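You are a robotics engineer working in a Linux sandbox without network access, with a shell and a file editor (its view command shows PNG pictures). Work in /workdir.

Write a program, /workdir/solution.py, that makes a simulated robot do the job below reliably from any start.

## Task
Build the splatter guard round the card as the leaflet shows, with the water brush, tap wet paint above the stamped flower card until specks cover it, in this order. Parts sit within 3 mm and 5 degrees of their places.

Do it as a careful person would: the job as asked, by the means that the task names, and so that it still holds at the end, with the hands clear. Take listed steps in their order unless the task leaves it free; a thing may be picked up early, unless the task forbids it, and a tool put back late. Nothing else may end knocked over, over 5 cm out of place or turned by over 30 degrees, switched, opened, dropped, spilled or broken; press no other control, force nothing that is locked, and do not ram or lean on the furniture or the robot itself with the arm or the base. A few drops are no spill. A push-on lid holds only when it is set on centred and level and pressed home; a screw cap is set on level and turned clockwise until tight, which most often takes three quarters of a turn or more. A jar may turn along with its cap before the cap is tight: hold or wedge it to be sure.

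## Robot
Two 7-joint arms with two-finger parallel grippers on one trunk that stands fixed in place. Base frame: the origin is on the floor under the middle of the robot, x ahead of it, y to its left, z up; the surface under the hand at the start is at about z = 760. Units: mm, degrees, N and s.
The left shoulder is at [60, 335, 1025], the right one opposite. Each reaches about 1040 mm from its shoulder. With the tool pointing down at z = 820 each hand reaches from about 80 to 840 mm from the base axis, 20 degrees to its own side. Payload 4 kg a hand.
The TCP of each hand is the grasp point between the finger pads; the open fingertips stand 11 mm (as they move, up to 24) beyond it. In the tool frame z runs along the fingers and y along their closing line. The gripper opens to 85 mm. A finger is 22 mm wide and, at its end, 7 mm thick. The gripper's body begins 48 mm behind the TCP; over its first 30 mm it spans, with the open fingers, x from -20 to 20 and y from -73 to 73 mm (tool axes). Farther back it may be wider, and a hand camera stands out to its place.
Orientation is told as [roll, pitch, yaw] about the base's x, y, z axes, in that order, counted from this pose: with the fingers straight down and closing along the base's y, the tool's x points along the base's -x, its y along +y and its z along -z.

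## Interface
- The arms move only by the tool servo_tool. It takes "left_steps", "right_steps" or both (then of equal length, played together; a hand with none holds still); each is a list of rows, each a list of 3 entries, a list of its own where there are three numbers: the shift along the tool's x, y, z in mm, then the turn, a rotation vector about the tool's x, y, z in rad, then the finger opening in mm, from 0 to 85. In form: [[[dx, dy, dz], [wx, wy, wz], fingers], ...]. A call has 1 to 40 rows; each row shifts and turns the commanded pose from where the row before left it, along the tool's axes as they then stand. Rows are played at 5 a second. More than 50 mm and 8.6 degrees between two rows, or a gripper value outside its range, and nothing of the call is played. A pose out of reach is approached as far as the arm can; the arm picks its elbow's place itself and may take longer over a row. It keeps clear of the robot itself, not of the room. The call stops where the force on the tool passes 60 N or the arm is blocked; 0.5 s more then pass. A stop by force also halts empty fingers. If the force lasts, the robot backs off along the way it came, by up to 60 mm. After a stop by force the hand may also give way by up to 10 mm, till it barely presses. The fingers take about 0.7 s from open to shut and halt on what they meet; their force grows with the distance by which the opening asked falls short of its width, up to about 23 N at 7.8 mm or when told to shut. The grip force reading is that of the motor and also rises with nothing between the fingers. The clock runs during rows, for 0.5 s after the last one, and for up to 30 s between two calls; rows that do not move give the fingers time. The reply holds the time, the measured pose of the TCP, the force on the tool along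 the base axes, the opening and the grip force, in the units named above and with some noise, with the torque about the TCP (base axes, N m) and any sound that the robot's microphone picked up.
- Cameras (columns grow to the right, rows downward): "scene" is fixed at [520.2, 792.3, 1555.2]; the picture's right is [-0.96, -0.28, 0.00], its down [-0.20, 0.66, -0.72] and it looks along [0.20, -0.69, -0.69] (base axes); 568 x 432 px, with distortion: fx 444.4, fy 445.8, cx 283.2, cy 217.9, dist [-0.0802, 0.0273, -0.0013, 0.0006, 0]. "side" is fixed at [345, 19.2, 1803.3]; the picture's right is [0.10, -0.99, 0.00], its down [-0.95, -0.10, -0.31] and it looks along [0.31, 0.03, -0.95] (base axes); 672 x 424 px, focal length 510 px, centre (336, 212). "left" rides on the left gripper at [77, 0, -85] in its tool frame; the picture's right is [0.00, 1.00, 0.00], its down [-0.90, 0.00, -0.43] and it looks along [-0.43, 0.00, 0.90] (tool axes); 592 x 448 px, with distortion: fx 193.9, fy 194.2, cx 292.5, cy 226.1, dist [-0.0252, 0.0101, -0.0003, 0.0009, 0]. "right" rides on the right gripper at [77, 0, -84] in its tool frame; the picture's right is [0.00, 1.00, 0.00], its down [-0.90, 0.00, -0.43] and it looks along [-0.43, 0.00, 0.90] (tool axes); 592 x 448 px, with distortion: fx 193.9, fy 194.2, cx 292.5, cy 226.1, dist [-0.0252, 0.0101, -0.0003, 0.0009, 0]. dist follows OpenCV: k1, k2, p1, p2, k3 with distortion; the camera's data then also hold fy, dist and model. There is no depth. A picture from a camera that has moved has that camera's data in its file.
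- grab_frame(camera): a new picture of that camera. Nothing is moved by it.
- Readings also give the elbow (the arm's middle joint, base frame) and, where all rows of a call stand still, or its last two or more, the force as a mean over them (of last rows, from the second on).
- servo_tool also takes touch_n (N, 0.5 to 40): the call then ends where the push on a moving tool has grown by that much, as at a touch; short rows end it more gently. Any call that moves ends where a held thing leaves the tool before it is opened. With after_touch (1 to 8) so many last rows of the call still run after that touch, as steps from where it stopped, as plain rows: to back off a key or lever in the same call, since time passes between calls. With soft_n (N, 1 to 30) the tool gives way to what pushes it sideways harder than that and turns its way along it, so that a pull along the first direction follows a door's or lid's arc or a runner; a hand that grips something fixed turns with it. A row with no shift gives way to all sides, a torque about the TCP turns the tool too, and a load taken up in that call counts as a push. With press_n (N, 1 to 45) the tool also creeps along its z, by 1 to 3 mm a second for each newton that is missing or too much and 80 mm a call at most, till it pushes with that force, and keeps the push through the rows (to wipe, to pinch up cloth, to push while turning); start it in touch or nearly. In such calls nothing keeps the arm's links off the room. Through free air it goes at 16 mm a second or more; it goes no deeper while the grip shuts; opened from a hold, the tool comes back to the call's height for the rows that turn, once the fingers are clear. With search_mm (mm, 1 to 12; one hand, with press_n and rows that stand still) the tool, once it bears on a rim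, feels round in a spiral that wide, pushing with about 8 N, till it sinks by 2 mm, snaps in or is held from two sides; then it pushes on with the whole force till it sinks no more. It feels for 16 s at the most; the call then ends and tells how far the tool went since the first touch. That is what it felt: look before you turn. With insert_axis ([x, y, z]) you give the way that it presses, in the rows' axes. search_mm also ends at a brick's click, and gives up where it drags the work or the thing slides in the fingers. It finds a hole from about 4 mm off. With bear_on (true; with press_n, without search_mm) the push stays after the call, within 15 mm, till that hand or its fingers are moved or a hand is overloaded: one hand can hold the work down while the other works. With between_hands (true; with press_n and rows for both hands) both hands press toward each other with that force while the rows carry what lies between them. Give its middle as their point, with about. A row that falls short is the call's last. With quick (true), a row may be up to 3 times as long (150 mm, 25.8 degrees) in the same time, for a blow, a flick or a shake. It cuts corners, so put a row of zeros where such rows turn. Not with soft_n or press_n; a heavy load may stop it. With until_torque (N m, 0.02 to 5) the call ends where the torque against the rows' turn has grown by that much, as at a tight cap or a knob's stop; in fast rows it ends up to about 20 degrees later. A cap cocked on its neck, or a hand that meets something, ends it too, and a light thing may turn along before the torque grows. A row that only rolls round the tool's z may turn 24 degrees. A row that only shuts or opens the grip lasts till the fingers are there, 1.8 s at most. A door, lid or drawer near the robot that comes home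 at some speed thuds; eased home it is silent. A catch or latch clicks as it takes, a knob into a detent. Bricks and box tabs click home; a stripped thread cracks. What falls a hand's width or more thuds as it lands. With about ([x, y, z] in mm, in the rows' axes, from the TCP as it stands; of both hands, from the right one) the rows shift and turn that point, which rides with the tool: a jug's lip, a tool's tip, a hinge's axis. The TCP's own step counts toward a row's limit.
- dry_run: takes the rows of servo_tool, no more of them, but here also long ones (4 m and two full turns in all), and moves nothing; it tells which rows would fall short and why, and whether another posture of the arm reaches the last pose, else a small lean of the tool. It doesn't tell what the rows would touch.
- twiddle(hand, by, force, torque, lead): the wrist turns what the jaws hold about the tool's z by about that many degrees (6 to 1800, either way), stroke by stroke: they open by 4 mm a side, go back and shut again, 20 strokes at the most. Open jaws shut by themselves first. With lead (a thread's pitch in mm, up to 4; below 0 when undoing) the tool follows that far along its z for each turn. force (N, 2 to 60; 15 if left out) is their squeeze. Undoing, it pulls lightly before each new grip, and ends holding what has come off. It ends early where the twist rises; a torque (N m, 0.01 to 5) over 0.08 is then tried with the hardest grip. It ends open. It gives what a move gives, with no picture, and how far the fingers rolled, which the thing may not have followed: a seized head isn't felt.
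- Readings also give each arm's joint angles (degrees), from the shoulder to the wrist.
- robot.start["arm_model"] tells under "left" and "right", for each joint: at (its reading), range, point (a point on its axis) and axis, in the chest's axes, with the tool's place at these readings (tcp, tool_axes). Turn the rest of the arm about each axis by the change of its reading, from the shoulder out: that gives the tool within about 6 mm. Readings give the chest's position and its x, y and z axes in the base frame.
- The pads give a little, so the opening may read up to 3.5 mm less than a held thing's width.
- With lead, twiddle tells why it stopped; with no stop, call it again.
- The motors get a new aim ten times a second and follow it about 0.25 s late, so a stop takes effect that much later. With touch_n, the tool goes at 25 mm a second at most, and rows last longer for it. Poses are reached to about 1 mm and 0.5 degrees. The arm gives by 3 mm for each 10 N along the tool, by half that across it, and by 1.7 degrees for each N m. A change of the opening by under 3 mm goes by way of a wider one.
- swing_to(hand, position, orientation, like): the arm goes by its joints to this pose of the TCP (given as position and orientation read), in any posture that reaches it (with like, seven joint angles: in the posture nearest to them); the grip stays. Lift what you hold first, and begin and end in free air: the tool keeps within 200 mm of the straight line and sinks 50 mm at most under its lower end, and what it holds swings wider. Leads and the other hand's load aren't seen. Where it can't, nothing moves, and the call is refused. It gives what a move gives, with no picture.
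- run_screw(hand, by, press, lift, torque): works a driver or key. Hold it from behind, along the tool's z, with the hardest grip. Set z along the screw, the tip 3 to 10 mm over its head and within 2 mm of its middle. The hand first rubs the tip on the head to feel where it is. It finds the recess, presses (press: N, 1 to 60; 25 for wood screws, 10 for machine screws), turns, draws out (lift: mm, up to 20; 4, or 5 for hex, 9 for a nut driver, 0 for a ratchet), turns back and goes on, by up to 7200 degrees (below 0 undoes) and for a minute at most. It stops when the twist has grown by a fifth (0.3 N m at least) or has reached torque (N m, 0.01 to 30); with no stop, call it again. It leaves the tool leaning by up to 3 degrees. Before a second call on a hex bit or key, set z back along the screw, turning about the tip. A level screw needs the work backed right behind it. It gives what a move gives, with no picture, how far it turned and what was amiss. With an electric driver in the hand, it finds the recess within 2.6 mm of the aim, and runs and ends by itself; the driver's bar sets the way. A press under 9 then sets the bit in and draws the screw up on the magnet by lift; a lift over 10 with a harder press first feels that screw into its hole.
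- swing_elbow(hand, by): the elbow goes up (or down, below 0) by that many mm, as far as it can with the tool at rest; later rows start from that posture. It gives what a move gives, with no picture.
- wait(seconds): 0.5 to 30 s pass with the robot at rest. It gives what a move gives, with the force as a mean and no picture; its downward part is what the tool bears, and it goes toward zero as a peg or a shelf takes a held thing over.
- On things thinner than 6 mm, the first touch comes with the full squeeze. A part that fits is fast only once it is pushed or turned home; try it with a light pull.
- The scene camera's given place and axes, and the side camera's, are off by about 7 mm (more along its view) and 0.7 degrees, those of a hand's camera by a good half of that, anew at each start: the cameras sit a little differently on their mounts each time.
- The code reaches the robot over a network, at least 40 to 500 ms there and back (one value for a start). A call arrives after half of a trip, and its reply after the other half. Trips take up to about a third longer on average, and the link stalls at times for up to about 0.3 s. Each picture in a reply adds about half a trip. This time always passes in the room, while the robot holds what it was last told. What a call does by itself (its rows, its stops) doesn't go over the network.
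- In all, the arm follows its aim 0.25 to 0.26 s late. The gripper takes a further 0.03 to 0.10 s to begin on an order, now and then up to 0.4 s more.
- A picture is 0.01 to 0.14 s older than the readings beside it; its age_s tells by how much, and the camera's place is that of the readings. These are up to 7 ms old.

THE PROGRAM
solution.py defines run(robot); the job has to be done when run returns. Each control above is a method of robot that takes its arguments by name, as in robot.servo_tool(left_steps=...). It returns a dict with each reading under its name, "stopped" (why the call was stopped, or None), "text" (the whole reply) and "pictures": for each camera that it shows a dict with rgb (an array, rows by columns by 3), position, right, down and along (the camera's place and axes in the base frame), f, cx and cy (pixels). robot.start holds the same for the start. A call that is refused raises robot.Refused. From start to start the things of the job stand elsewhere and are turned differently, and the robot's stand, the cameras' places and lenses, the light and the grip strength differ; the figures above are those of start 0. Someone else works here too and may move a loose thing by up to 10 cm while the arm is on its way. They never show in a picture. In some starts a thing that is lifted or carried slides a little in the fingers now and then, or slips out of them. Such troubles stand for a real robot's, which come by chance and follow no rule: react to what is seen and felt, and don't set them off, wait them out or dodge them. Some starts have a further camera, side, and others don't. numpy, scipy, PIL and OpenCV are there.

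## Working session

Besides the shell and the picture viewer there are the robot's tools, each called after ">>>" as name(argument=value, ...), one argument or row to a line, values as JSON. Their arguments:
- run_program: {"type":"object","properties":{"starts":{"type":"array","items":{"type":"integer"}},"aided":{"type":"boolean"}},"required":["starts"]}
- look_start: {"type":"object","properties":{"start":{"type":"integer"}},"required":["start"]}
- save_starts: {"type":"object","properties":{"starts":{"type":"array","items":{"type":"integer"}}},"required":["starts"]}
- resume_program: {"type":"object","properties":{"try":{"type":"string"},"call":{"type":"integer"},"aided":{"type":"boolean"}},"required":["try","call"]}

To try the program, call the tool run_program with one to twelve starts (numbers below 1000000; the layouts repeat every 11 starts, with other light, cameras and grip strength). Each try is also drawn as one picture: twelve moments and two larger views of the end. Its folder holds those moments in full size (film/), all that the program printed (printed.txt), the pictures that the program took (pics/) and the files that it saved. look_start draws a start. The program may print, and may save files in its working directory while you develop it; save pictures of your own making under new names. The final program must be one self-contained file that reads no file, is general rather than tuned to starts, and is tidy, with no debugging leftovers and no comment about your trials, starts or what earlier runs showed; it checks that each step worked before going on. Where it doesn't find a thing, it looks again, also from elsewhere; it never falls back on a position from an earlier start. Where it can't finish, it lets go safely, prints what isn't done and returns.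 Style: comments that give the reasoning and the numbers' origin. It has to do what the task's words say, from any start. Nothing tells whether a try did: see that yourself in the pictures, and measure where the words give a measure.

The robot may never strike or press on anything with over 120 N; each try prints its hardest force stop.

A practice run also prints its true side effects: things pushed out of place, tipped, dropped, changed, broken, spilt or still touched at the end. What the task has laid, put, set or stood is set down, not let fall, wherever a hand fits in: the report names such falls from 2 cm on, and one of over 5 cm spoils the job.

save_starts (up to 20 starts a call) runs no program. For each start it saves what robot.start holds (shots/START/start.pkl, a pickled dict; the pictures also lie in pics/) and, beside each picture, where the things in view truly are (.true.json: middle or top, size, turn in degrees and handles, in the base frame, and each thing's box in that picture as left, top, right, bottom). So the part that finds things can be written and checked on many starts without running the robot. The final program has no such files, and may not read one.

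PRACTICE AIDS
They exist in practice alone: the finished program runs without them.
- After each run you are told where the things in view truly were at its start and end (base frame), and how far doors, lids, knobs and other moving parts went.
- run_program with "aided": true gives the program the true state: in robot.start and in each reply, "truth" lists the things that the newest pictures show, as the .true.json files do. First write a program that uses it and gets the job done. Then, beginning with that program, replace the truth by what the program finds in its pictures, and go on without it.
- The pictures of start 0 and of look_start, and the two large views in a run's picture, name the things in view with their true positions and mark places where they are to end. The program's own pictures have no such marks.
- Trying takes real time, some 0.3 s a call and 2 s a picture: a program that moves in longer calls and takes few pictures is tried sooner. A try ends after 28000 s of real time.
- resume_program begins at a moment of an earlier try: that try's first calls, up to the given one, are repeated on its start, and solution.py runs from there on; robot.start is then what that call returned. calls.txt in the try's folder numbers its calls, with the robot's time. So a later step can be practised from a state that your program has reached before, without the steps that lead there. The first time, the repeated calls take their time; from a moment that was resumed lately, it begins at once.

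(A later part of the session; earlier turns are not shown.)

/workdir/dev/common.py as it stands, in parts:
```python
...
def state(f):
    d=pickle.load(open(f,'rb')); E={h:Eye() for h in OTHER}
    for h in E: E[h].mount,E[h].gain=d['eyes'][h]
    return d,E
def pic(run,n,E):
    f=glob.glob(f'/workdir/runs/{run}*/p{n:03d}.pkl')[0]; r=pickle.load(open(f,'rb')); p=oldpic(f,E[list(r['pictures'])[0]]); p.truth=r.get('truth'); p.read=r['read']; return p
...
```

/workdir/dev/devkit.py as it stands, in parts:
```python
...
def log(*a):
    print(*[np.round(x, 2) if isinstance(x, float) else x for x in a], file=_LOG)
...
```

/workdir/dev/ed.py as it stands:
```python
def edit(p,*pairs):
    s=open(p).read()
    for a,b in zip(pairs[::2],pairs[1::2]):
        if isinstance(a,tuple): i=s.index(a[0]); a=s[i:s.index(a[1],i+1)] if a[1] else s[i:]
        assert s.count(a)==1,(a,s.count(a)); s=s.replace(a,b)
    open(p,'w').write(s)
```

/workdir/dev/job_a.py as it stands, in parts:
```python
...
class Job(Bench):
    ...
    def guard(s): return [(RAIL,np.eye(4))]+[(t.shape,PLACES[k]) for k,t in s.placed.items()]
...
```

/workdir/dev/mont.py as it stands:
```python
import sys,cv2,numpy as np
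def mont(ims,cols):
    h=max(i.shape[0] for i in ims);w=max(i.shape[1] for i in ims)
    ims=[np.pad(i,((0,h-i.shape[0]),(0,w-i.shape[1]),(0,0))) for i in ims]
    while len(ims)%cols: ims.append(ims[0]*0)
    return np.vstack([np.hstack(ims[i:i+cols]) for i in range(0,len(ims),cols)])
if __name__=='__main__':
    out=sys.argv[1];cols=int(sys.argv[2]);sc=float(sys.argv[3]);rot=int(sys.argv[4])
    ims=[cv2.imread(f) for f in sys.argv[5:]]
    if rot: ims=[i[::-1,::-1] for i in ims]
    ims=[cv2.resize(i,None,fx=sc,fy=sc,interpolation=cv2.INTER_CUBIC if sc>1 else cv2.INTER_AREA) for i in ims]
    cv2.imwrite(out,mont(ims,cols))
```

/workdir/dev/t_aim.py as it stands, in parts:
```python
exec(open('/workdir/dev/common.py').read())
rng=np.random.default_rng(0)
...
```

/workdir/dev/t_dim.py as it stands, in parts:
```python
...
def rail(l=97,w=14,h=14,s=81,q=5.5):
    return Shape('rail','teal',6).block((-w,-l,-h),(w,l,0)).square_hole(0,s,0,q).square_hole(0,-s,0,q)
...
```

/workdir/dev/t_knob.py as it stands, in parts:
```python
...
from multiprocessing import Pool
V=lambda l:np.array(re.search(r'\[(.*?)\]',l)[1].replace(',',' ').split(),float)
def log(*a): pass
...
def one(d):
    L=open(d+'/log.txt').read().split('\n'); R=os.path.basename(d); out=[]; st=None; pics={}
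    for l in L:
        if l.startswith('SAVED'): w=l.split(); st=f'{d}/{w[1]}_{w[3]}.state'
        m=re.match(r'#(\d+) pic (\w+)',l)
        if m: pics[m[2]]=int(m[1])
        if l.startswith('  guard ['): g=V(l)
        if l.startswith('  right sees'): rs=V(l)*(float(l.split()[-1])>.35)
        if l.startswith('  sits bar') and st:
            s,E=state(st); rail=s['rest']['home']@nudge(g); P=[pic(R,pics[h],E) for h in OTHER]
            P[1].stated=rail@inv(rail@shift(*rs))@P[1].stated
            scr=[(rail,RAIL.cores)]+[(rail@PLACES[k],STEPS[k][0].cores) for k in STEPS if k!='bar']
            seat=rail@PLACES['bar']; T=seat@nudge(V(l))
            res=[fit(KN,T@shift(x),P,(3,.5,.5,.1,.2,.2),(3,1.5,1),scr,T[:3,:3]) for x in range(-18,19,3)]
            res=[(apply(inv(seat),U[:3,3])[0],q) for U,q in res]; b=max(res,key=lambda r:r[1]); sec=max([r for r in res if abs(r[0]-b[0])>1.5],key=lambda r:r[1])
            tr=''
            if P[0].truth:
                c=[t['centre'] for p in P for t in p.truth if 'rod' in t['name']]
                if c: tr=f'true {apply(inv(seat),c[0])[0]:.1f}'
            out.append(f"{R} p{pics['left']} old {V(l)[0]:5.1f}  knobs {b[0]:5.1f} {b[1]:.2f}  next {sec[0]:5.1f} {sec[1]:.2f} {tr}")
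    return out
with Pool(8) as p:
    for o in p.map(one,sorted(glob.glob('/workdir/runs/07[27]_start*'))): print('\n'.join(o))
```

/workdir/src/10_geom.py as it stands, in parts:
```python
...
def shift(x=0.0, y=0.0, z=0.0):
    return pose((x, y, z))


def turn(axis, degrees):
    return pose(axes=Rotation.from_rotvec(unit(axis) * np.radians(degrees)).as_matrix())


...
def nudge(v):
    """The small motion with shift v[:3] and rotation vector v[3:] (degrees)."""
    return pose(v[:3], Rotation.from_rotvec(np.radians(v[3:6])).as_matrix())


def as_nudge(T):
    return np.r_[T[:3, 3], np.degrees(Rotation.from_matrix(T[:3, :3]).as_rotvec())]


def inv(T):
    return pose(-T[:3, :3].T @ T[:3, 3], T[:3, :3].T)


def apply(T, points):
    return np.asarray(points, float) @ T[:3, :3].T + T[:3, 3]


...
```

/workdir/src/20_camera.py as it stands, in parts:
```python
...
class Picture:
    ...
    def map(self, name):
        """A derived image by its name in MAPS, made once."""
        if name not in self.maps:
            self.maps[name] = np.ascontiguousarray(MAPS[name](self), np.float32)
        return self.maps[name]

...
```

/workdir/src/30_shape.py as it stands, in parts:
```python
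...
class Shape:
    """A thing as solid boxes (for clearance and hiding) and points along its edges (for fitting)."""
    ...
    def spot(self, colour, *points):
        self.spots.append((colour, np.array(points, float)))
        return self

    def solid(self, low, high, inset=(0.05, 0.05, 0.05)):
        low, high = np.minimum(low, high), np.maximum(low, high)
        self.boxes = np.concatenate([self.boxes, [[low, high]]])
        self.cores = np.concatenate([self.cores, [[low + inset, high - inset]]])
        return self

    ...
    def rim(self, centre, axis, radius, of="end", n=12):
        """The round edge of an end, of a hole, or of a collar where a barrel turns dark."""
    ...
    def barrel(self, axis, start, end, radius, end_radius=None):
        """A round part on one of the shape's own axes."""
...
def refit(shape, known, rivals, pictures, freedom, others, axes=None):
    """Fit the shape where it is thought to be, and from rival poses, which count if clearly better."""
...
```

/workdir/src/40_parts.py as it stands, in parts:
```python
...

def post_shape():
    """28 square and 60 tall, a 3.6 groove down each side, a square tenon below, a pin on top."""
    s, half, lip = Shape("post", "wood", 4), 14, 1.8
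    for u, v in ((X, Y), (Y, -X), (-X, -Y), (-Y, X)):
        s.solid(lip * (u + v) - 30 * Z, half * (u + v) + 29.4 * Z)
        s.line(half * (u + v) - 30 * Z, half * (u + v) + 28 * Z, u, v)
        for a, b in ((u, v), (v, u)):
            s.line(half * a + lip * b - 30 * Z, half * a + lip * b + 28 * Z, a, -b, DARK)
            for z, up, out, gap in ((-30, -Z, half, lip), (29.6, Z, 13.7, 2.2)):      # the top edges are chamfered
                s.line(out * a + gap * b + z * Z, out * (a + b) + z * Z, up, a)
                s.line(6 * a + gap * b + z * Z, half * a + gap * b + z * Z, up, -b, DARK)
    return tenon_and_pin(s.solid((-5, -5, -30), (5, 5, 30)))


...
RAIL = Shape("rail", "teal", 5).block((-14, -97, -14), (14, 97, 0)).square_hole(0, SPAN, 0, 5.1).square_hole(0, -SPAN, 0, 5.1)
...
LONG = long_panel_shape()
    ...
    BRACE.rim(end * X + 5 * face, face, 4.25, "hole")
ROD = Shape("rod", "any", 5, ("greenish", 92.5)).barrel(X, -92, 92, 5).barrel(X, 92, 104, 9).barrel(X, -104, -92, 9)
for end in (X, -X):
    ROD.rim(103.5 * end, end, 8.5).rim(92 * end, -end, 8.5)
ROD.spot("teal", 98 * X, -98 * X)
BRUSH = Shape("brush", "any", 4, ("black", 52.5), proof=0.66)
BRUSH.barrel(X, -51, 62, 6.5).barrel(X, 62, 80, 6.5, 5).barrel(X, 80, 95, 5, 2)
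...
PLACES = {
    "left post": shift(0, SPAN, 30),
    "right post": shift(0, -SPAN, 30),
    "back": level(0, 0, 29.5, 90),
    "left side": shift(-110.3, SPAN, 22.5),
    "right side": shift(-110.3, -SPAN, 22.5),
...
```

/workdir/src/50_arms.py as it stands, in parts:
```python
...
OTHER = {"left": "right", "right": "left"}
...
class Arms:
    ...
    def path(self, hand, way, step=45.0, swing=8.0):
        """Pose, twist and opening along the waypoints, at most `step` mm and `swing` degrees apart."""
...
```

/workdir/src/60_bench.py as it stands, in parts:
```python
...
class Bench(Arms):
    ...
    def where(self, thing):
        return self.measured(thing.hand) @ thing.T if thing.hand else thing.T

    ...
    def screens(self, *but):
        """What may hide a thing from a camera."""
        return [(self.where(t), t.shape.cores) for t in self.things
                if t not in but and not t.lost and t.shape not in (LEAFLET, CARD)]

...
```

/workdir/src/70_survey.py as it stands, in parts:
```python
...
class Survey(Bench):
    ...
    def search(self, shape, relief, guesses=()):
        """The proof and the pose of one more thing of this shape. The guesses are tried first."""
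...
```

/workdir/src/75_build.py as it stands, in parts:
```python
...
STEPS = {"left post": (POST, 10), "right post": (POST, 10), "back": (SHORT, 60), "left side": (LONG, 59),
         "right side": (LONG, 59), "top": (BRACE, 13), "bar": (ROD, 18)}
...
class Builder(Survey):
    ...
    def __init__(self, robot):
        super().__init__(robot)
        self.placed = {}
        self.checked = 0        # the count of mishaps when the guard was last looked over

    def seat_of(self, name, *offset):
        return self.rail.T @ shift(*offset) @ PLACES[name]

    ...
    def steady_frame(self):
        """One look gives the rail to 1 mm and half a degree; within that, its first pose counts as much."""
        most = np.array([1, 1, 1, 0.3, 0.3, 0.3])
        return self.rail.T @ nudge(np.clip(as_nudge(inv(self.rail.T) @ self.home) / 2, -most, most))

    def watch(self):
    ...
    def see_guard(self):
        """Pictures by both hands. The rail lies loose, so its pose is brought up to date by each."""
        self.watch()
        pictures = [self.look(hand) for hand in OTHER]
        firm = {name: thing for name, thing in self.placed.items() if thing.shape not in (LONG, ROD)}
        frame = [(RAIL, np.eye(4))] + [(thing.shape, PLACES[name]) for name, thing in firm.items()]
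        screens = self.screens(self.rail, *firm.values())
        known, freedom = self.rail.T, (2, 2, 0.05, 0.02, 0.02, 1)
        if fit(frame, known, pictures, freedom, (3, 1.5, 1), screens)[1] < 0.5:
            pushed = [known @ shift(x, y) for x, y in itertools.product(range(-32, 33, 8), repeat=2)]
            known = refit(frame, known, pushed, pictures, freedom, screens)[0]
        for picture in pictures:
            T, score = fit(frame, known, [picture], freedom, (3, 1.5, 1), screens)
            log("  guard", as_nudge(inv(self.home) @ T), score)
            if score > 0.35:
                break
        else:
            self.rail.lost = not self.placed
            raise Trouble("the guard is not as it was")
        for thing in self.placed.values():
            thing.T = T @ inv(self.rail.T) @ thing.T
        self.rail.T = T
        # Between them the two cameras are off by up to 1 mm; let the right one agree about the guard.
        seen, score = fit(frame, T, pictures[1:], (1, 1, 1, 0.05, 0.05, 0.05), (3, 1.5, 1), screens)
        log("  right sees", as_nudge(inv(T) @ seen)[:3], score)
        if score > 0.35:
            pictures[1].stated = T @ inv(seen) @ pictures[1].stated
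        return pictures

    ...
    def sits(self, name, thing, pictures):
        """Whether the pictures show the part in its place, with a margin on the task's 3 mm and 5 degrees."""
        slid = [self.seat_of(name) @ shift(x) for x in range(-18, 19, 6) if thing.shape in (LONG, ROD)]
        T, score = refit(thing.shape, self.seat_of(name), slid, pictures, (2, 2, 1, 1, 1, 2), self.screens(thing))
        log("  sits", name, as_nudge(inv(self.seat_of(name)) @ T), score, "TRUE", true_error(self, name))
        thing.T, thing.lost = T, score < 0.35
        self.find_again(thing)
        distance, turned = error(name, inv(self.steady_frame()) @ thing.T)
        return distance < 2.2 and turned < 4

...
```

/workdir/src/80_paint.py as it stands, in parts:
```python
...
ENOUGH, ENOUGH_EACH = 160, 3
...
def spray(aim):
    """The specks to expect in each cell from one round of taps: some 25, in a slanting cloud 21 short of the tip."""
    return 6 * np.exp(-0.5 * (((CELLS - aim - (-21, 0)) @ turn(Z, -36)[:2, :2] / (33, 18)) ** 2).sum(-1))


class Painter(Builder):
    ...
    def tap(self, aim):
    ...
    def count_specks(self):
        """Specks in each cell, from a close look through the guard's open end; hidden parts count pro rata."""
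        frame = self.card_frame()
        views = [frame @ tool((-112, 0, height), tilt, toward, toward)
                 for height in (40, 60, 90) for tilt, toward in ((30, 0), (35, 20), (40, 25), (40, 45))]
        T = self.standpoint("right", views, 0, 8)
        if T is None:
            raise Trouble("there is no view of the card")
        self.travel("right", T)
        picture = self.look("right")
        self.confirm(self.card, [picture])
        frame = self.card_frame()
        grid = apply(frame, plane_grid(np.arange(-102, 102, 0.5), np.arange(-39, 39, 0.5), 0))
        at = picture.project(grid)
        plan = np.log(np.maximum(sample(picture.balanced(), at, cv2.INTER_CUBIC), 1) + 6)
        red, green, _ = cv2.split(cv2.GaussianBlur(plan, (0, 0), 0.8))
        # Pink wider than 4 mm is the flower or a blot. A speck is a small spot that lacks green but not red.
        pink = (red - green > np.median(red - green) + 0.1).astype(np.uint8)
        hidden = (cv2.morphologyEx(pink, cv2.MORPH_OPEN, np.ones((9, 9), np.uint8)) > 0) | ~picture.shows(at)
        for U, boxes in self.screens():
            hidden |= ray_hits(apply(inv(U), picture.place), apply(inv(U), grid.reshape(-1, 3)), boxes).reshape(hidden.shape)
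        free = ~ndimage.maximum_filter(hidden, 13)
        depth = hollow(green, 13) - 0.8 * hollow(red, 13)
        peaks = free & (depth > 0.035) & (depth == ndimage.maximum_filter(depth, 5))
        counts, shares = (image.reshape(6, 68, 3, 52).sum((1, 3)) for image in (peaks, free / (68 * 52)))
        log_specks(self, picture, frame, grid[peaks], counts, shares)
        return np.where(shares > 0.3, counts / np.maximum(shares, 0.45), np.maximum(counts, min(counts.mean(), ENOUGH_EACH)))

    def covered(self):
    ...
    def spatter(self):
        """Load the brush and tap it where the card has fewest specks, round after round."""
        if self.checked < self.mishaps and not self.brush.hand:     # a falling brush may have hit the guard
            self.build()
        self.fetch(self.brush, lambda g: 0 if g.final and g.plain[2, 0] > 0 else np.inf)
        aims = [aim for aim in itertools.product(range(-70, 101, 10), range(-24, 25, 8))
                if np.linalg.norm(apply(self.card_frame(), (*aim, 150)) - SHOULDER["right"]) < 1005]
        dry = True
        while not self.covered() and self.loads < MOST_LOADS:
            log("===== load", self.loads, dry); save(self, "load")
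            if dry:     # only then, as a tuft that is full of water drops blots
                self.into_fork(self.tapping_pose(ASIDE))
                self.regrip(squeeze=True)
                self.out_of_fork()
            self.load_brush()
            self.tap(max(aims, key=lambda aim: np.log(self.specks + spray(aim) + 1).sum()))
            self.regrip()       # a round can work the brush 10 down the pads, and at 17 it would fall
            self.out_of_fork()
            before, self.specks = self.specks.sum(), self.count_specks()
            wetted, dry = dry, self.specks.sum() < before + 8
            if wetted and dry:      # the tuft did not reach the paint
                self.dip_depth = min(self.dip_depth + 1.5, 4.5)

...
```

```bash
cd /workdir; cat > /tmp/e.py <<'E'
exec(open('dev/ed.py').read())
edit('src/80_paint.py',
'''        return np.where(shares > 0.3, counts / np.maximum(shares, 0.45), np.maximum(counts, min(counts.mean(), ENOUGH_EACH)))
''','''        return counts + (1 - shares) * ndimage.gaussian_filter(1.0 * counts, 0.6) / (ndimage.gaussian_filter(shares, 0.6) + 0.02)
''',
'''through the guard's open end; hidden parts count pro rata."""''','''through the guard's open end; hidden parts count like those round them."""''',
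'''            self.tap(max(aims, key=lambda aim: np.log(self.specks + spray(aim) + 1).sum()))
''','''            self.tap(min(aims, key=lambda aim: np.exp(-(self.specks + spray(aim)) / 4).sum()))
''')
edit('src/40_parts.py',
'''ROD = Shape("rod", "any", 5, ("greenish", 92.5)).barrel(X, -92, 92, 5).barrel(X, 92, 104, 9).barrel(X, -104, -92, 9)
for end in (X, -X):
    ROD.rim(103.5 * end, end, 8.5).rim(92 * end, -end, 8.5)
ROD.spot("teal", 98 * X, -98 * X)
''','''ROD = knobs(Shape("rod", "any", 5, ("greenish", 92.5)).barrel(X, -92, 92, 5), 12).spot("teal", 98 * X, -98 * X)
ROD_ENDS = knobs(Shape("rod's ends", "any", 3, ("greenish", 92.5)).solid((-92, -3.4, -3.4), (92, 3.4, 3.4)), 24)
''',
'''def post_shape():''','''def knobs(s, n):
    for end in (X, -X):
        s.rim(103.5 * end, end, 8.5, n=n).rim(92 * end, -end, 8.5, n=n)
    return s.barrel(X, 92, 104, 9).barrel(X, -104, -92, 9)


def post_shape():''')
edit('src/75_build.py',
'''        self.checked = 0        # the count of mishaps when the guard was last looked over
''','''        self.checked = 0        # the count of mishaps when the guard was last looked over
        self.drift = np.zeros(6)        # how far the rail has come from its first pose, by all looks together
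''',
'''        """One look gives the rail to 1 mm and half a degree; within that, its first pose counts as much."""
        most = np.array([1, 1, 1, 0.3, 0.3, 0.3])
        return self.rail.T @ nudge(np.clip(as_nudge(inv(self.rail.T) @ self.home) / 2, -most, most))
''','''        return self.home @ nudge(self.drift)

    def follow_rail(self, T, doubt, memory):
        """Take in a look that gives the rail's pose to `doubt` mm; within that, earlier looks count by this share."""
        seen, most = as_nudge(inv(self.home) @ T), doubt * np.array([1, 1, 1, 0.3, 0.3, 0.3])
        self.drift = seen + np.clip(memory * (self.drift - seen), -most, most)
''',
'''        for thing in self.placed.values():
            thing.T = T @ inv(self.rail.T) @ thing.T
        self.rail.T = T
        # Between them the two cameras are off by up to 1 mm; let the right one agree about the guard.
''','',
'''        if score > 0.35:
            pictures[1].stated = T @ inv(seen) @ pictures[1].stated
        return pictures
''','''        if score > 0.35:        # between them the two cameras are off by up to 1 mm; let the right one agree
            pictures[1].stated = T @ inv(seen) @ pictures[1].stated
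            self.follow_rail(shift(*(seen - T)[:2, 3] / 2) @ T, 1, 0.7)
        else:       # the left camera alone, with the guard at the edge of its picture
            self.follow_rail(T, 4, 1)
            T = self.steady_frame()
        log("  drift", self.drift)
        for thing in self.placed.values():
            thing.T = T @ inv(self.rail.T) @ thing.T
        self.rail.T = T
        return pictures
''',
'''        slid = [self.seat_of(name) @ shift(x) for x in range(-18, 19, 6) if thing.shape in (LONG, ROD)]
        T, score = refit(thing.shape, self.seat_of(name), slid, pictures, (2, 2, 1, 1, 1, 2), self.screens(thing))
''','''        T, screens = self.seat_of(name), self.screens(thing)
        slid = [T @ shift(x) for x in range(-18, 19, 6) if thing.shape in (LONG, ROD)]
        if thing.shape is ROD:      # only its knobs show whether it has slid along itself
            T = refit(ROD_ENDS, T, slid, pictures, (2, 0.5, 0.5, 0.1, 0.2, 0.2), screens, T[:3, :3])[0]
        T, score = refit(thing.shape, T, slid, pictures, (2, 2, 1, 1, 1, 2), screens)
''')
E
python3 /tmp/e.py; grep -h "right sees" runs/07[2379]_*/log.txt | awk '{print ($NF<=0.35)}' | sort | uniq -c; for d in runs/07[2379]_*; do awk -v d=$d '/^=====/{s=$0} /right sees/{if($NF<=0.35)print d,s,$NF}' $d/log.txt; done | awk '{$1="";$NF="";print}' | sort | uniq -c
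```

```text
    414 0
     23 1
     21  ===== bar 
      2  ===== right post 
```

```bash
cd /workdir; sed -i 's/self.follow_rail(T, 4, 1)/self.follow_rail(T, 3, 0.85)/' src/75_build.py; cat > dev/t_sits.py <<'E'
exec(open('/workdir/dev/common.py').read())
import re
from multiprocessing import Pool
V=lambda l:np.array(re.search(r'\[(.*?)\]',l)[1].replace(',',' ').split(),float)
def log(*a): pass
def one(d):
    L=open(d+'/log.txt').read().split('\n'); R=os.path.basename(d); out=[]; st=None; pics={}
    for l in L:
        if l.startswith('SAVED'): w=l.split(); st=f'{d}/{w[1]}_{w[3]}.state'
        m=re.match(r'#(\d+) pic (\w+)',l)
        if m: pics[m[2]]=int(m[1])
        if l.startswith('  guard ['): g=V(l)
        if l.startswith('  right sees'): rs=V(l)*(float(l.split()[-1])>.35)
        if l.startswith('  sits bar') and st:
            s,E=state(st); rail=s['rest']['home']@nudge(g); P=[pic(R,pics[h],E) for h in OTHER]
            P[1].stated=rail@inv(rail@shift(*rs))@P[1].stated
            scr=[(rail,RAIL.cores)]+[(rail@PLACES[k],STEPS[k][0].cores) for k in STEPS if k!='bar']
            T=seat=rail@PLACES['bar']; slid=[T@shift(x) for x in range(-18,19,6)]
            T=refit(ROD_ENDS, T, slid, P, (2, 0.5, 0.5, 0.1, 0.2, 0.2), scr, T[:3, :3])[0]
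            T,q=refit(ROD,T,slid,P,(2,2,1,1,1,2),scr)
            out.append(f"{V(l)[0]:.1f}>{apply(inv(seat),T[:3,3])[0]:.1f}")
    return R,out
with Pool(8) as p:
    for o in p.map(one,sorted(glob.glob('/workdir/runs/07[27]_start*'))): print(o[0],*o[1])
E
python3 dev/t_sits.py; cat dev/final.py dev/mk.sh
```

```text
072_start107 -0.3>-0.7 0.1>-0.4 -0.0>-1.1
072_start111 1.2>1.3 0.5>0.8 0.5>1.4
072_start132 0.1>-0.0 -0.0>-1.1 -0.3>-1.5
072_start133 -1.5>-1.2 -0.5>-1.8
072_start134 -0.1>-0.2 0.3>0.5 0.3>0.8
072_start136 -0.6>-0.9 -0.2>-0.7 -0.2>-0.9
072_start138 0.1>0.1 -0.3>-1.1 -0.1>-0.6
072_start140 0.6>0.9 0.5>1.1 0.4>0.9
072_start142 0.9>0.6 0.5>1.6 0.8>1.4
077_start212 1.3>1.5 0.1>-0.2 0.2>-0.0
077_start213 -1.0>-2.8 0.3>0.5 0.4>0.3
077_start214 1.1>1.1 0.4>1.1 0.6>1.8
077_start215 1.9>2.5 -1.1>-4.0 -1.1>-2.6
077_start216 0.2>0.3 0.2>0.5 0.3>1.1
077_start217 -0.8>-0.7 -0.3>-0.1 -0.1>-1.0 -0.4>-0.5
077_start218 0.9>1.0 0.8>1.6 0.6>1.2
077_start219 1.5>1.7 0.3>0.8 0.3>0.7
077_start220 -1.2>-1.4 0.7>1.7 0.6>1.6
077_start221 -0.8>-0.7 -0.6>-2.1 -0.5>-1.8
077_start222 3.2>3.5 -0.3>-0.3 0.5>0.4 0.2>5.1 0.2>5.7
077_start223 0.5>0.6 1.0>2.7 1.0>2.7
import glob,re,subprocess
s=''.join(open(f).read().strip('\n')+'\n\n\n' for f in sorted(glob.glob('/workdir/src/[0-9]*.py')))
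s='\n'.join(l for l in s.split('\n') if not re.match(r'\s*(log|log_specks|save)\(',l)).strip('\n')+'\n'
assert not re.search(r'(?<![\w.])(log|save|brief|true_\w+|traceback)\(',s)
open('/workdir/solution.py','w').write(s); compile(s,'solution.py','exec'); print(len(s.split('\n')),'lines; widest',max(map(len,s.split('\n'))))
#!/bin/sh
# mk.sh file... : dev build
cd /workdir; cat src/[1-9]*.py dev/devkit.py "$@" > solution.py; python3 -m py_compile solution.py
```

```bash
cd /workdir; sed -n 1,60p src/10_geom.py; cat src/20_camera.py src/35_search.py src/45_rests.py
```

```text
import collections
import contextlib
import functools
import itertools

import cv2
import numpy as np
from scipy import ndimage, optimize
from scipy.spatial.transform import Rotation

# ---------------------------------------------------------------- geometry
# Lengths are mm, angles degrees, poses 4 x 4 matrices in the base frame.

X, Y, Z = np.eye(3)


class Trouble(Exception):
    """A step did not work out; the text tells which."""


def first(items):
    return items[0]


def unit(v):
    v = np.asarray(v, float)
    return v / np.maximum(np.linalg.norm(v, axis=-1, keepdims=True), 1e-12)


def pose(place=(0, 0, 0), axes=None):
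    T = np.eye(4)
    T[:3, 3] = place
    if axes is not None:
        T[:3, :3] = axes
    return T


def shift(x=0.0, y=0.0, z=0.0):
    return pose((x, y, z))


def turn(axis, degrees):
    return pose(axes=Rotation.from_rotvec(unit(axis) * np.radians(degrees)).as_matrix())


def level(x, y, z, yaw):
    return shift(x, y, z) @ turn(Z, yaw)


def nudge(v):
    """The small motion with shift v[:3] and rotation vector v[3:] (degrees)."""
    return pose(v[:3], Rotation.from_rotvec(np.radians(v[3:6])).as_matrix())


def as_nudge(T):
    return np.r_[T[:3, 3], np.degrees(Rotation.from_matrix(T[:3, :3]).as_rotvec())]


def inv(T):
    return pose(-T[:3, :3].T @ T[:3, 3], T[:3, :3].T)

# ---------------------------------------------------------------- the hand's shape

TABLE = 760.0        # height of the table, as the task gives it
MAT = TABLE + 3      # top of the cutting mat
SHOULDER = {"left": np.array([60.0, 332.0, 1025.0]), "right": np.array([60.0, -332.0, 1025.0])}
WRIST = 310.0        # from the TCP back to the wrist's middle (arm model)
CAMERA = pose((76.8, 0, -85), np.array([[0, 1, 0], [-0.902, 0, -0.4317], [-0.4317, 0, 0.902]]).T)


def fingertip(opening):
    """How far the fingertips stand beyond the TCP: they swing on an arc from 11 to 24."""
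    return float(np.interp(opening, [0, 28, 45, 59, 72, 85], [24.3, 23.5, 21.8, 19.3, 15.8, 11.0]))


@functools.lru_cache(maxsize=None)
def hand_boxes(opening, slices=1):
    """Boxes (low corner, high corner) in the tool frame that enclose the hand.

    Pads and body follow the task's figures, the links and the rest the hand's
    outline in the other hand's camera. More slices follow the links more closely.
    """
    g, t = opening / 2, fingertip(opening)
    crank = np.radians(39 - 0.54 * opening)
    knuckle = np.array([30.6 + 31.7 * np.cos(crank), -83.5 + 31.7 * np.sin(crank)])
    side = [((-11, g, t - 38), (11, g + 7, t)), ((-8, g + 7, t - 40), (8, g + 12.5, t - 7))]
    for a, b, half in (((g + 7.5, t - 44.5), (g + 25.5, t - 51), 13.5), ((g + 25.5, t - 51), knuckle, 13.5),
                       ((13.2, -77.5), (g + 7.5, t - 44.5), 19.5)):
        joints = np.linspace(a, b, slices + 1)
        side += [((-half, *(np.minimum(p, q) - 5.5)), (half, *(np.maximum(p, q) + 5.5))) for p, q in zip(joints, joints[1:])]
    boxes = side + [((x0, -y1, z0), (x1, -y0, z1)) for (x0, y0, z0), (x1, y1, z1) in side]
    return np.array(boxes + [((-20, -knuckle[0] - 5.5, -100), (20, knuckle[0] + 5.5, -63)),
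                             ((-38, -38, -240), (38, 38, -80)),
                             ((-47, -47, -355), (47, 47, -240)),
                             ((-56, -16, -125), (-35, 16, -78)),
                             ((35, -48, -180), (86, 48, -128)),
                             ((60, -16, -120), (100, 16, -79))], float)


def finger_boxes(opening):
    """The part of the hand that its own camera sees."""
    return hand_boxes(opening, 4)[:-5]


def ray_hits(origin, points, boxes, short=0.0):
    """Which lines of sight from origin to the points enter a box over `short` before they end."""
    d = points - origin
    length = np.linalg.norm(d, axis=-1)
    enter, leave = -np.inf, np.inf
    for k in range(3):
        rate = 1 / np.where(np.abs(d[:, k]) < 1e-9, 1e-9, d[:, k])
        a, b = np.outer(boxes[:, 0, k] - origin[k], rate), np.outer(boxes[:, 1, k] - origin[k], rate)
        enter, leave = np.maximum(enter, np.minimum(a, b)), np.minimum(leave, np.maximum(a, b))
    return ((enter < leave) & (leave > 0) & (enter * length < length - short)).any(0)


# ---------------------------------------------------------------- pictures

class Eye:
    """What has been learnt about one hand's camera in this run."""

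    def __init__(self):
        self.mount = np.eye(4)      # from its stated place to its true one
        self.gain = np.ones(3, np.float32)      # undoes its colour cast
        self.hand_masks = {}

    def balance(self, pictures):
        """Table and mat are grey and fill most of these pictures, so their median is the cast."""
        logs = np.concatenate([np.log(p.rgb[::4, ::4].reshape(-1, 3) + 1.0) for p in pictures])
        logs = logs[(logs.min(1) > np.log(70)) & (logs.max(1) < np.log(235))]
        tint = logs - logs.mean(1, keepdims=True)
        cast = np.median(tint, 0)
        cast = np.median(tint[np.linalg.norm(tint - cast, axis=1) < 0.1], 0)
        self.gain = np.exp(-cast).astype(np.float32)


def stated_camera(data):
    axes = np.column_stack([data["right"], data["down"], data["along"]])
    return pose(data["position"], Rotation.from_matrix(axes).as_matrix())


class Picture:
    def __init__(self, data, eye, opening, hands=(), stated=None):
        self.eye, self.opening = eye, opening
        self.hands = list(hands)        # (pose, boxes) of each hand at that moment: they hide things
        self.rgb = np.ascontiguousarray(data["rgb"], np.uint8)
        self.maps = {}
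        self.claimed = np.zeros(self.rgb.shape[:2], np.uint8)       # in a search: 1 on the edges of known things
        self.stated = stated_camera(data) if stated is None else stated
        self.focal = np.array([data["f"], data.get("fy", data["f"])])
        self.centre = np.array([data["cx"], data["cy"]]) - 0.5      # stated from the corner of pixel 0
        self.dist = np.asarray(data.get("dist", np.zeros(5)), float)

    @property
    def camera(self):
        return self.stated @ self.eye.mount

    @property
    def place(self):
        return self.camera[:3, 3]

    def distort(self, x, y):
        k1, k2, p1, p2, k3 = self.dist
        r = np.minimum(x * x + y * y, 6.0)
        return np.stack([x * k + 2 * p1 * x * y + p2 * (r + 2 * x * x),
                         y * k + 2 * p2 * x * y + p1 * (r + 2 * y * y)], -1)

    def project(self, points, camera=None):
        p = apply(inv(self.camera if camera is None else camera), points)
        depth = np.maximum(p[..., 2], 1.0)
        x, y = np.clip(p[..., 0] / depth, -4, 4), np.clip(p[..., 1] / depth, -4, 4)
        return self.distort(x, y) * self.focal + self.centre

    def rays(self, pixels, camera=None):
        want = (np.asarray(pixels, float) - self.centre) / self.focal
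        xy = want.copy()
        for _ in range(5):
            xy += want - self.distort(xy[..., 0], xy[..., 1])
        axes = (self.camera if camera is None else camera)[:3, :3]
        return unit(np.concatenate([xy, np.ones_like(xy[..., :1])], -1)) @ axes.T

    def grey(self):
        return self.rgb.mean(2, dtype=np.float32)

    def balanced(self):
        return self.rgb * self.eye.gain

    def map(self, name):
        """A derived image by its name in MAPS, made once."""
        if name not in self.maps:
            self.maps[name] = np.ascontiguousarray(MAPS[name](self), np.float32)
        return self.maps[name]

    def hand_mask(self):
        """The pixels that the camera's own hand may cover."""
        key = round(self.opening / 2)
        if key not in self.eye.hand_masks:
            rows, cols = self.rgb.shape[:2]
            grid = np.stack(np.meshgrid(np.arange(0.5, cols, 2), np.arange(0.5, rows, 2)), -1)
            camera = CAMERA @ self.eye.mount
            far = camera[:3, 3] + 400 * self.rays(grid.reshape(-1, 2), camera)
            boxes = finger_boxes(self.opening) + np.array([[-2.5], [2.5]])
            mask = ray_hits(camera[:3, 3], far, boxes).reshape(grid.shape[:2]).astype(np.uint8)
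            self.eye.hand_masks[key] = cv2.resize(mask, (cols, rows), interpolation=cv2.INTER_NEAREST) > 0
        return self.eye.hand_masks[key]

    def shows(self, pixels):
        """Which pixels lie in the picture and clear of the hand."""
        rows, cols = self.rgb.shape[:2]
        u, v = np.rint(pixels[..., 0]).astype(int), np.rint(pixels[..., 1]).astype(int)
        inside = (u > 1) & (v > 1) & (u < cols - 2) & (v < rows - 2)
        return inside & ~self.hand_mask()[np.clip(v, 0, rows - 1), np.clip(u, 0, cols - 1)]


def ramp(value, low, high):
    return np.clip((value - low) / (high - low), 0, 1)


def hollow(image, width):
    """How far each pixel lies under its surroundings, for spots and lines narrower than `width` pixels."""
    return cv2.morphologyEx(image, cv2.MORPH_BLACKHAT, np.ones((width, width), np.uint8))


# Colours are told by log ratios, which shade and exposure hardly change.
# warm (red over blue): wood and board 0.5 to 0.9, card 0.2, table 0, panels about -0.2.
# green (over the mean of red and blue): rail and knobs over 0.2, pink paint far below 0.
MAPS = {
    "log": lambda p: np.log(cv2.GaussianBlur(p.balanced(), (0, 0), 0.7) + 6),
    "light": lambda p: p.map("log").mean(2),
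    "warm": lambda p: p.map("log") @ np.float32([1, 0, -1]),
    "green": lambda p: p.map("log") @ np.float32([-0.5, 1, -0.5]),
    "channels": lambda p: cv2.GaussianBlur(p.balanced(), (0, 0), 0.5) @ np.float32(
        [[0.3, 0.9, -0.6], [0.5, 0, 1.2], [0.2, -0.9, -0.6]]),
    "wood": lambda p: ramp(p.map("warm") + 0.2 * ramp(p.rgb[..., 0], 235, 250), 0.25, 0.45)     # glare clips the red
    * ramp(p.map("green"), 0.3, 0.2) * ramp(p.map("green"), -0.15, -0.05),
    "teal": lambda p: ramp(p.map("green") - 0.5 * p.map("warm"), 0.2, 0.33) * ramp(p.map("green"), 0.08, 0.14),
    "greenish": lambda p: ramp(p.map("green") - 0.5 * p.map("warm"), 0.08, 0.16),
    # The panels are half clear: they look 0.1 bluer than grey over the mat, and neither grey nor brown over wood.
    "tinted": lambda p: 0.3 + 0.7 * ramp(np.abs(p.map("log") @ np.float32([-1, 1.3, -0.3])), 0.03, 0.075) * (1 - p.map("wood")),
    "crimson": lambda p: ramp(p.map("green"), -0.05, -0.15),
    "dark": lambda p: ramp(hollow(p.map("light"), 19), 0.2, 0.55),
    "black": lambda p: ramp(ndimage.maximum_filter(ndimage.grey_opening(p.map("light"), 3), 11) - p.map("light"), 0.2, 0.45),
    "fair": lambda p: (1 - p.map("dark")) * ramp(hollow(-p.map("light"), 19), -0.3, 0.25),
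    # The card is brighter than what lies round it, and wider than the mat's grid lines.
    "paper": lambda p: ramp(ndimage.grey_opening(p.map("light"), 5) - ndimage.minimum_filter(p.map("light"), 13), 0.12, 0.25),
    "any": lambda p: np.ones(p.rgb.shape[:2]),
}


def sample(image, pixels, how=cv2.INTER_LINEAR):
    """The image's values at any array of pixel places."""
    flat = np.asarray(pixels, np.float32).reshape(-1, 2)
    padded = np.zeros((len(flat) // 1024 + 1, 1024, 2), np.float32)     # remap takes maps under 32767 a side
    padded.reshape(-1, 2)[:len(flat)] = flat
    out = cv2.remap(image, padded, None, how, borderMode=cv2.BORDER_REPLICATE)
    return out.reshape(-1, *image.shape[2:])[:len(flat)].reshape(*np.shape(pixels)[:-1], *image.shape[2:])


def plane_grid(xs, ys, z):
    return np.stack(np.meshgrid(xs, ys, [z], indexing="ij"), -1)[:, :, 0]


def meet(origins, rays, weights):
    """The points nearest to bundles of rays; the arrays run over views, then points."""
    across = (np.eye(3) - rays[..., :, None] * rays[..., None, :]) * weights[..., None, None]
    pull = (across @ origins[:, None, :, None]).sum(0)
    return np.linalg.solve(across.sum(0) + 1e-9 * np.eye(3), pull)[..., 0]


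# ---------------------------------------------------------------- camera calibration
# A hand camera sits some 4 mm off its stated place, and the joints of the
# guard have under 1 mm of play. The mount is found by asking that marks on the
# table, seen from several sides, stay in one place.

def track_marks(pictures, marks, reach, unique):
    """Match a level patch round each mark from the first picture into the others."""
    half = 12 if unique else 8
    patch = plane_grid(np.arange(-half, half + 1), np.arange(-half, half + 1), 0)
    span = np.arange(-half - reach, half + reach + 1)
    window = plane_grid(span, span, 0)
    pixels = np.zeros((len(pictures), len(marks), 2))
    seen = np.zeros(pixels.shape[:2], bool)
    pixels[0], seen[0] = pictures[0].project(marks), True
    templates = sample(pictures[0].grey(), pictures[0].project(marks[:, None, None] + patch), cv2.INTER_CUBIC)
    for k, picture in enumerate(pictures[1:], 1):
        at = picture.project(marks[:, None, None] + window)
        windows = sample(picture.grey(), at, cv2.INTER_CUBIC)
        clear = picture.shows(at[:, reach:-reach:4, reach:-reach:4]).all((1, 2))
        offsets = np.zeros_like(marks)
        for i in np.flatnonzero(clear):
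            c = cv2.matchTemplate(windows[i], templates[i], cv2.TM_CCOEFF_NORMED)
            a, b = np.unravel_index(c.argmax(), c.shape)
            if c[a, b] < 0.8 or not (0 < a < 2 * reach and 0 < b < 2 * reach):
                continue
            if unique:      # the mat's grid repeats, so a wide search needs a peak that stands alone
                rest = c.copy()
                rest[max(a - 4, 0):a + 5, max(b - 4, 0):b + 5] = -1
                if 1 - rest.max() < 1.5 * (1 - c[a, b]) + 0.03:
                    continue
            n = c[a - 1:a + 2, b - 1:b + 2].astype(float)
            mixed = (n[0, 0] + n[2, 2] - n[0, 2] - n[2, 0]) / 4
            bend = -np.array([[n[0, 1] - 2 * n[1, 1] + n[2, 1], mixed], [mixed, n[1, 0] - 2 * n[1, 1] + n[1, 2]]])
            if np.linalg.eigvalsh(bend)[0] > 0.012:
                step = np.linalg.solve(bend, [(n[2, 1] - n[0, 1]) / 2, (n[1, 2] - n[1, 0]) / 2])
                offsets[i, :2], seen[k, i] = np.array([a, b]) - reach + step, True
        pixels[k] = picture.project(marks + offsets)
    keep = seen.sum(0) >= 3
    return pixels[:, keep], seen[:, keep]


def calibrate(pictures, middle):
    """Set the camera's mount; returns the number of marks that agree and their misfit in pixels."""
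    eye = pictures[0].eye
    span = np.arange(-220, 221)
    grid = plane_grid(middle[0] + span, middle[1] + span, MAT)
    at = pictures[0].project(grid)
    views = sum(p.shows(p.project(grid[::4, ::4])).astype(np.uint8) for p in pictures)
    usable = pictures[0].shows(at) & (cv2.resize(views, grid.shape[1::-1]) >= 3)
    usable = cv2.erode(usable.astype(np.uint8), np.ones((21, 21), np.uint8))
    plan = cv2.GaussianBlur(np.sqrt(sample(pictures[0].grey(), at)), (0, 0), 1.2)
    corners = cv2.goodFeaturesToTrack(plan, 400, 0.002, 9, mask=usable, blockSize=7)
    if corners is None:
        return 0, np.inf
    corners = corners[:, 0].astype(int)
    marks = grid[corners[:, 1], corners[:, 0]]

    def misfit(v):
        cameras = [p.stated @ nudge(v) for p in pictures]
        rays = np.array([r @ c[:3, :3].T for r, c in zip(own_rays, cameras)])
        points = meet(np.array([c[:3, 3] for c in cameras]), rays, seen.astype(float))
        return (np.array([p.project(points, c) for p, c in zip(pictures, cameras)]) - pixels) * seen[..., None], points[:, 2]

    def residuals(v):       # most marks lie on the mat, which steadies the scale
        off, heights = misfit(v)
        return np.r_[off[seen].ravel(), 0.1 * (heights - MAT), scale * v / spread]

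    v = np.zeros(6)
    spread = np.array([3, 3, 7, 0.3, 0.3, 0.3])      # the stated size of the mount's error
    for reach, unique, scale in ((24, True, 1.0), (4, False, 0.3), (2, False, 0.2)):
        eye.mount = nudge(v)
        pixels, seen = track_marks(pictures, marks, reach, unique)
        if seen.shape[1] < 4:
            return 0, np.inf
        own_rays = [p.rays(q, np.eye(4)) for p, q in zip(pictures, pixels)]
        for loss in ("soft_l1", "cauchy"):
            v = optimize.least_squares(residuals, v, loss=loss, f_scale=scale, x_scale=spread, max_nfev=25).x
    eye.mount = nudge(v)
    eye.hand_masks.clear()
    worst = np.linalg.norm(misfit(v)[0], axis=2).max(0)
    return int((worst < 0.7).sum()), float(np.median(worst))

# ---------------------------------------------------------------- searching for things

def layer(points):
    return 3 * np.rint(points[:, 2] / 3)


class Relief:
    """Where several pictures agree on an edge or a colour, in level layers over a part of the table.

    Each picture is laid onto each layer. Only what truly lies at that height
    comes to the same place from all sides, so shadows and print don't count.
    """

    HEADINGS = 8

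    def __init__(self, pictures, low, high, step=2.0):
        self.pictures, self.step = pictures, step
        self.xs, self.ys = np.arange(low[0], high[0], step), np.arange(low[1], high[1], step)
        self.layers = {}

    def coarser(self):
        return Relief(self.pictures, (self.xs[0], self.ys[0]), (self.xs[-1], self.ys[-1]), 1.7 * self.step)

    def agreed(self, z, name, measure):
        if (z, name) not in self.layers:
            self.layers[z, name] = self.mean_view(z, name, measure)
        return self.layers[z, name]

    def mean_view(self, z, name, measure):
        grid = plane_grid(self.xs, self.ys, z)
        total, count = 0, 0
        for picture in self.pictures:
            at = picture.project(grid)
            # A flat line of sight smears the layer and is often blocked.
            steep = (picture.place[2] - z) / np.linalg.norm(grid - picture.place, axis=2)
            weight = (picture.shows(at) * ramp(steep, 0.25, 0.6)).astype(np.float32)
            if name == "log":
                weight *= 1 - sample(picture.claimed, at, cv2.INTER_NEAREST)
            total, count = total + weight * measure(sample(picture.map(name), at)), count + weight
        return total / np.maximum(count, min(len(self.pictures), 3) / 1.5)

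    def edges(self, z):
        def by_heading(plan):
            dx, dy = (cv2.Sobel(plan, -1, *order, scale=1 / 8) for order in ((0, 1), (1, 0)))
            xx, xy, yy = (dx * dx).mean(2), (dx * dy).mean(2), (dy * dy).mean(2)
            across = [np.sqrt(np.abs(s * s * xx - 2 * s * c * xy + c * c * yy))
                      for c, s, _ in np.float32([bearing(180 * k / self.HEADINGS) for k in range(self.HEADINGS)])]
            return np.array([ramp(a - 1.5 * across[k - self.HEADINGS // 2], 0.005, 0.04) for k, a in enumerate(across)])

        return self.agreed(z, "log", by_heading)

    def colour(self, z, name):
        return self.agreed(z, name, lambda plan: plan)

    def mean_at(self, layers, points):
        """For each place on the table, the mean of the layers at the points' offsets from it."""
        total = np.zeros((len(self.xs), len(self.ys)), np.float32)
        for plan, (i, j) in zip(layers, np.rint(points[:, :2] / self.step).astype(int)):
            there = plan[max(i, 0):i if i < 0 else None, max(j, 0):j if j < 0 else None]
            total[max(-i, 0):, max(-j, 0):][:there.shape[0], :there.shape[1]] += there
        return total / len(points)

    def likeness(self, shape, T):
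        """How well the shape, at the height and turn of T, fits each place."""
        e = shape.edges
        along, first, second = (e[:, k:k + 3] @ T[:3, :3].T for k in (3, 6, 9))
        on_top = np.choose(e[:, 12].astype(int), [np.maximum(first[:, 2], second[:, 2]) > 0.6,
                                                  first[:, 2] * second[:, 2] < 0, first[:, 2] > 0.6])
        chosen = np.flatnonzero(on_top & (np.abs(along[:, 2]) < 0.75))
        chosen = chosen[np.linspace(0, len(chosen) - 1, min(len(chosen), 48)).astype(int)]
        points = apply(T, e[chosen, :3])
        ways = np.rint(heading(along[chosen].T) * self.HEADINGS / 180).astype(int) % self.HEADINGS
        score = self.mean_at([self.edges(z)[k] ** 2 for z, k in zip(layer(points), ways)], points)
        for name, spots in shape.spots + [(shape.colour, 0.7 * e[chosen[::3], :3])] * (shape.colour in ("wood", "teal")):
            points = apply(T, spots)
            score *= self.mean_at([self.colour(z, name) for z in layer(points)], points) ** 2
        return score

    def candidates(self, shape, rest, yaws, count):
        """The likeliest (score, pose) of a shape that rests as `rest` does, turned by one of the yaws."""
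        best, which = 0, 0
        for yaw in yaws:
            score = self.likeness(shape, turn(Z, yaw) @ rest)
            best, which = np.maximum(best, score), np.where(score > best, yaw, which)
        peaks = np.argwhere((best == ndimage.maximum_filter(best, round(14 / self.step) | 1)) & (best > 0.02))
        peaks = peaks[np.argsort(-best[tuple(peaks.T)])[:count]]
        return [(float(best[i, j]), level(self.xs[i], self.ys[j], 0, which[i, j]) @ rest) for i, j in peaks]


# How each thing can rest: its pose over the floor, and the yaws to try, close enough
# that its far ends are off by 3 mm at most.
def rest(height, turned, period, step):
    return shift(z=height) @ turned, np.arange(0, period, step)


FLAT = np.eye(4)
RESTS = {
    RAIL: [rest(14, turn(Z, -90), 180, 3)],
    CARD: [rest(0.4, turn(Z, -90), 180, 3)],
    PALETTE: [rest(15, FLAT, 360, 3)],
    BOARD: [rest(9, FLAT, 360, 2)],
    JAR: [rest(0, FLAT, 1, 1)],
    BRUSH: [rest(6.5, FLAT, 360, 4)],
    ROD: [rest(9, FLAT, 180, 3)],
    BRACE: [rest(5, FLAT, 180, 3), rest(12, turn(X, 90), 180, 3)],
    SHORT: [rest(1.5, turn(X, 90), 180, 3)],
    LONG: [rest(1.5, turn(X, side), 360, 3) for side in (90, -90)],
    # A post stands on its tenon, lies on a face, or leans on something with either end up.
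    POST: [rest(40, FLAT, 90, 10), rest(14, turn(Y, 90), 360, 10)]
          + [rest(height, turn(Y, tilt), 360, 10) for height, tilt in ((26, 68), (32, 55), (26, 112), (32, 125))],
}
# The board's slots and cradles, where a part is looked for first.
RACK = {LONG: [shift(4, 100, 36.5), shift(4, 62, 36.5)], SHORT: [shift(0, 24, 29.5)], ROD: [shift(0, -100.5, 17)]}


def tumbles(shape):
    """Further ways in which a fallen thing may lie: level on a block or on panels, or leaning on something."""
    lying = RESTS[shape][shape is POST][0]
    rolls = {LONG: range(-72, 91, 18), SHORT: range(-72, 91, 18), BRACE: (-45, 0, 45, 90), POST: (-30, 0, 30)}.get(shape, [0])
    pitches = {POST: (0, 15, 35), BRUSH: range(-45, 46, 9)}.get(shape, (0, 7, 14, 21, 29, 38))
    turned = [turn(Y, pitch) @ turn(X, roll) @ lying for pitch, roll in itertools.product(pitches, rolls)]
    return [shift(z=up) @ lying for up in (12, 20, 50, 75)] + [shift(z=-lowest(T, shape.boxes)) @ T for T in turned]
```

```bash
cd /workdir; python3 - <<'E'
s=open('dev/t_sits.py').read()
s=s.replace("def one(d):","""KNOB=Shape("knob","greenish",3).solid((-104,-3.4,-3.4),(92,3.4,3.4)).barrel(X,92,104,9).rim(103.5*X,X,8.5,n=24).rim(92*X,-X,8.5,n=24)
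def one(d):""")
a=s.index("            T=refit(ROD_ENDS"); b=s.index("    return R,out")
s=s[:a]+'''            e=[refit(KNOB,U,[U@shift(x) for x in range(-18,19,6)],P,(3,.7,.7,.1,.1,.1),scr,U[:3,:3]) for U in (T,T@turn(Z,180))]
            x=[apply(inv(T),U[:3,3])[0] for U,_ in e]; tr=''
            if P[0].truth:
                c=[t['centre'] for p in P for t in p.truth if 'rod' in t['name']]
                if c: tr=f' T{apply(inv(seat),c[0])[0]:.1f}'
            out.append(f"| {V(l)[0]:.1f}>{np.mean(x):.1f}{tr} ({x[0]:.1f} {e[0][1]:.2f},{x[1]:.1f} {e[1][1]:.2f})")
'''+s[b:]
open('dev/t_sits2.py','w').write(s)
E
python3 dev/t_sits2.py
```

```text
072_start107 | -0.3>-0.6 T-0.7 (-0.5 0.67,-0.7 0.72) | 0.1>-0.4 T-0.4 (-0.7 0.59,0.0 0.00) | -0.0>-0.7 T-0.5 (-1.3 0.59,0.0 0.00)
072_start111 | 1.2>1.2 T1.0 (1.5 0.67,0.9 0.68) | 0.5>0.7 T1.2 (1.2 0.66,0.2 0.26) | 0.5>0.5 T0.9 (1.0 0.64,0.0 0.00)
072_start132 | 0.1>-0.2 T-0.2 (-0.2 0.68,-0.3 0.63) | -0.0>-0.6 T-0.7 (-1.2 0.55,0.0 0.00) | -0.3>-0.6 T-0.9 (-1.1 0.66,0.0 0.00)
072_start133 | -1.5>-1.0 T-2.0 (0.1 0.63,-2.1 0.79) | -0.5>-1.0 T-2.8 (-2.0 0.55,0.0 0.00)
072_start134 | -0.1>0.5 T0.6 (-0.3 0.52,1.2 0.75) | 0.3>0.3 T-0.1 (0.5 0.61,0.0 0.00) | 0.3>0.2 T-0.2 (0.5 0.69,0.0 0.00)
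072_start136 | -0.6>-1.0 T-0.9 (-0.8 0.61,-1.2 0.64) | -0.2>-0.3 T-1.0 (-0.6 0.75,0.0 0.00) | -0.2>-0.4 T-1.3 (-0.8 0.75,0.0 0.00)
072_start138 | 0.1>0.4 T-0.3 (0.9 0.56,-0.2 0.77) | -0.3>-0.7 T-1.5 (-1.4 0.57,0.0 0.00) | -0.1>-0.4 T-1.1 (-0.9 0.61,0.0 0.00)
072_start140 | 0.6>0.5 T-0.5 (0.6 0.40,0.4 0.90) | 0.5>0.3 T-0.5 (0.6 0.55,0.0 0.00) | 0.4>0.3 T-1.3 (0.6 0.58,0.0 0.00)
072_start142 | 0.9>1.0 T1.1 (1.1 0.62,0.9 0.72) | 0.5>0.6 T0.4 (1.2 0.59,0.0 0.00) | 0.8>0.6 T0.2 (1.3 0.58,0.0 0.00)
077_start212 | 1.3>1.1 (0.9 0.38,1.3 0.87) | 0.1>-0.3 (-0.6 0.63,0.0 0.00) | 0.2>-0.3 (-0.5 0.62,0.0 0.00)
077_start213 | -1.0>-0.4 (0.6 0.55,-1.5 0.70) | 0.3>0.0 (0.1 0.83,0.0 0.00) | 0.4>-0.2 (-0.3 0.74,0.0 0.00)
077_start214 | 1.1>1.3 (1.0 0.53,1.6 0.66) | 0.4>0.5 (1.0 0.59,0.0 0.00) | 0.6>0.7 (1.5 0.59,0.0 0.00)
077_start215 | 1.9>2.8 (2.9 0.42,2.8 0.89) | -1.1>-2.2 (-4.5 0.51,0.0 0.00) | -1.1>-1.4 (-2.9 0.62,0.0 0.00)
077_start216 | 0.2>0.2 (0.4 0.69,0.1 0.69) | 0.2>0.2 (0.4 0.66,0.0 0.00) | 0.3>0.5 (1.0 0.68,0.0 0.00)
077_start217 | -0.8>-0.6 (0.7 0.57,-1.8 0.71) | -0.3>-0.6 (-1.3 0.58,0.0 0.00) | -0.1>-0.4 (-0.7 0.60,0.0 0.00) | -0.4>-1.0 (-1.9 0.59,0.0 0.00)
077_start218 | 0.9>0.6 (0.5 0.49,0.7 0.85) | 0.8>0.5 (1.0 0.58,-0.0 0.00) | 0.6>0.3 (0.6 0.60,0.0 0.00)
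077_start219 | 1.5>0.6 (-0.2 0.42,1.4 0.88) | 0.3>0.2 (0.5 0.60,0.0 0.00) | 0.3>0.2 (0.4 0.63,0.0 0.00)
077_start220 | -1.2>1.1 (1.8 0.53,0.5 0.81) | 0.7>1.1 (2.2 0.60,0.0 0.00) | 0.6>0.7 (1.3 0.52,0.0 0.00)
077_start221 | -0.8>-0.4 (0.8 0.57,-1.5 0.77) | -0.6>-1.0 (-1.9 0.56,0.0 0.00) | -0.5>-1.0 (-2.0 0.56,0.0 0.00)
077_start222 | 3.2>2.0 (0.9 0.36,3.1 0.80) | -0.3>0.2 (0.7 0.56,-0.2 0.92) | 0.5>-0.1 (-0.3 0.61,-0.0 0.00) | 0.2>8.7 (17.3 0.76,-0.0 0.00) | 0.2>8.6 (17.1 0.77,0.0 0.00)
077_start223 | 0.5>0.6 (0.7 0.35,0.5 0.87) | 1.0>0.9 (1.8 0.52,-0.0 0.00) | 1.0>1.0 (1.9 0.48,0.0 0.00)
```

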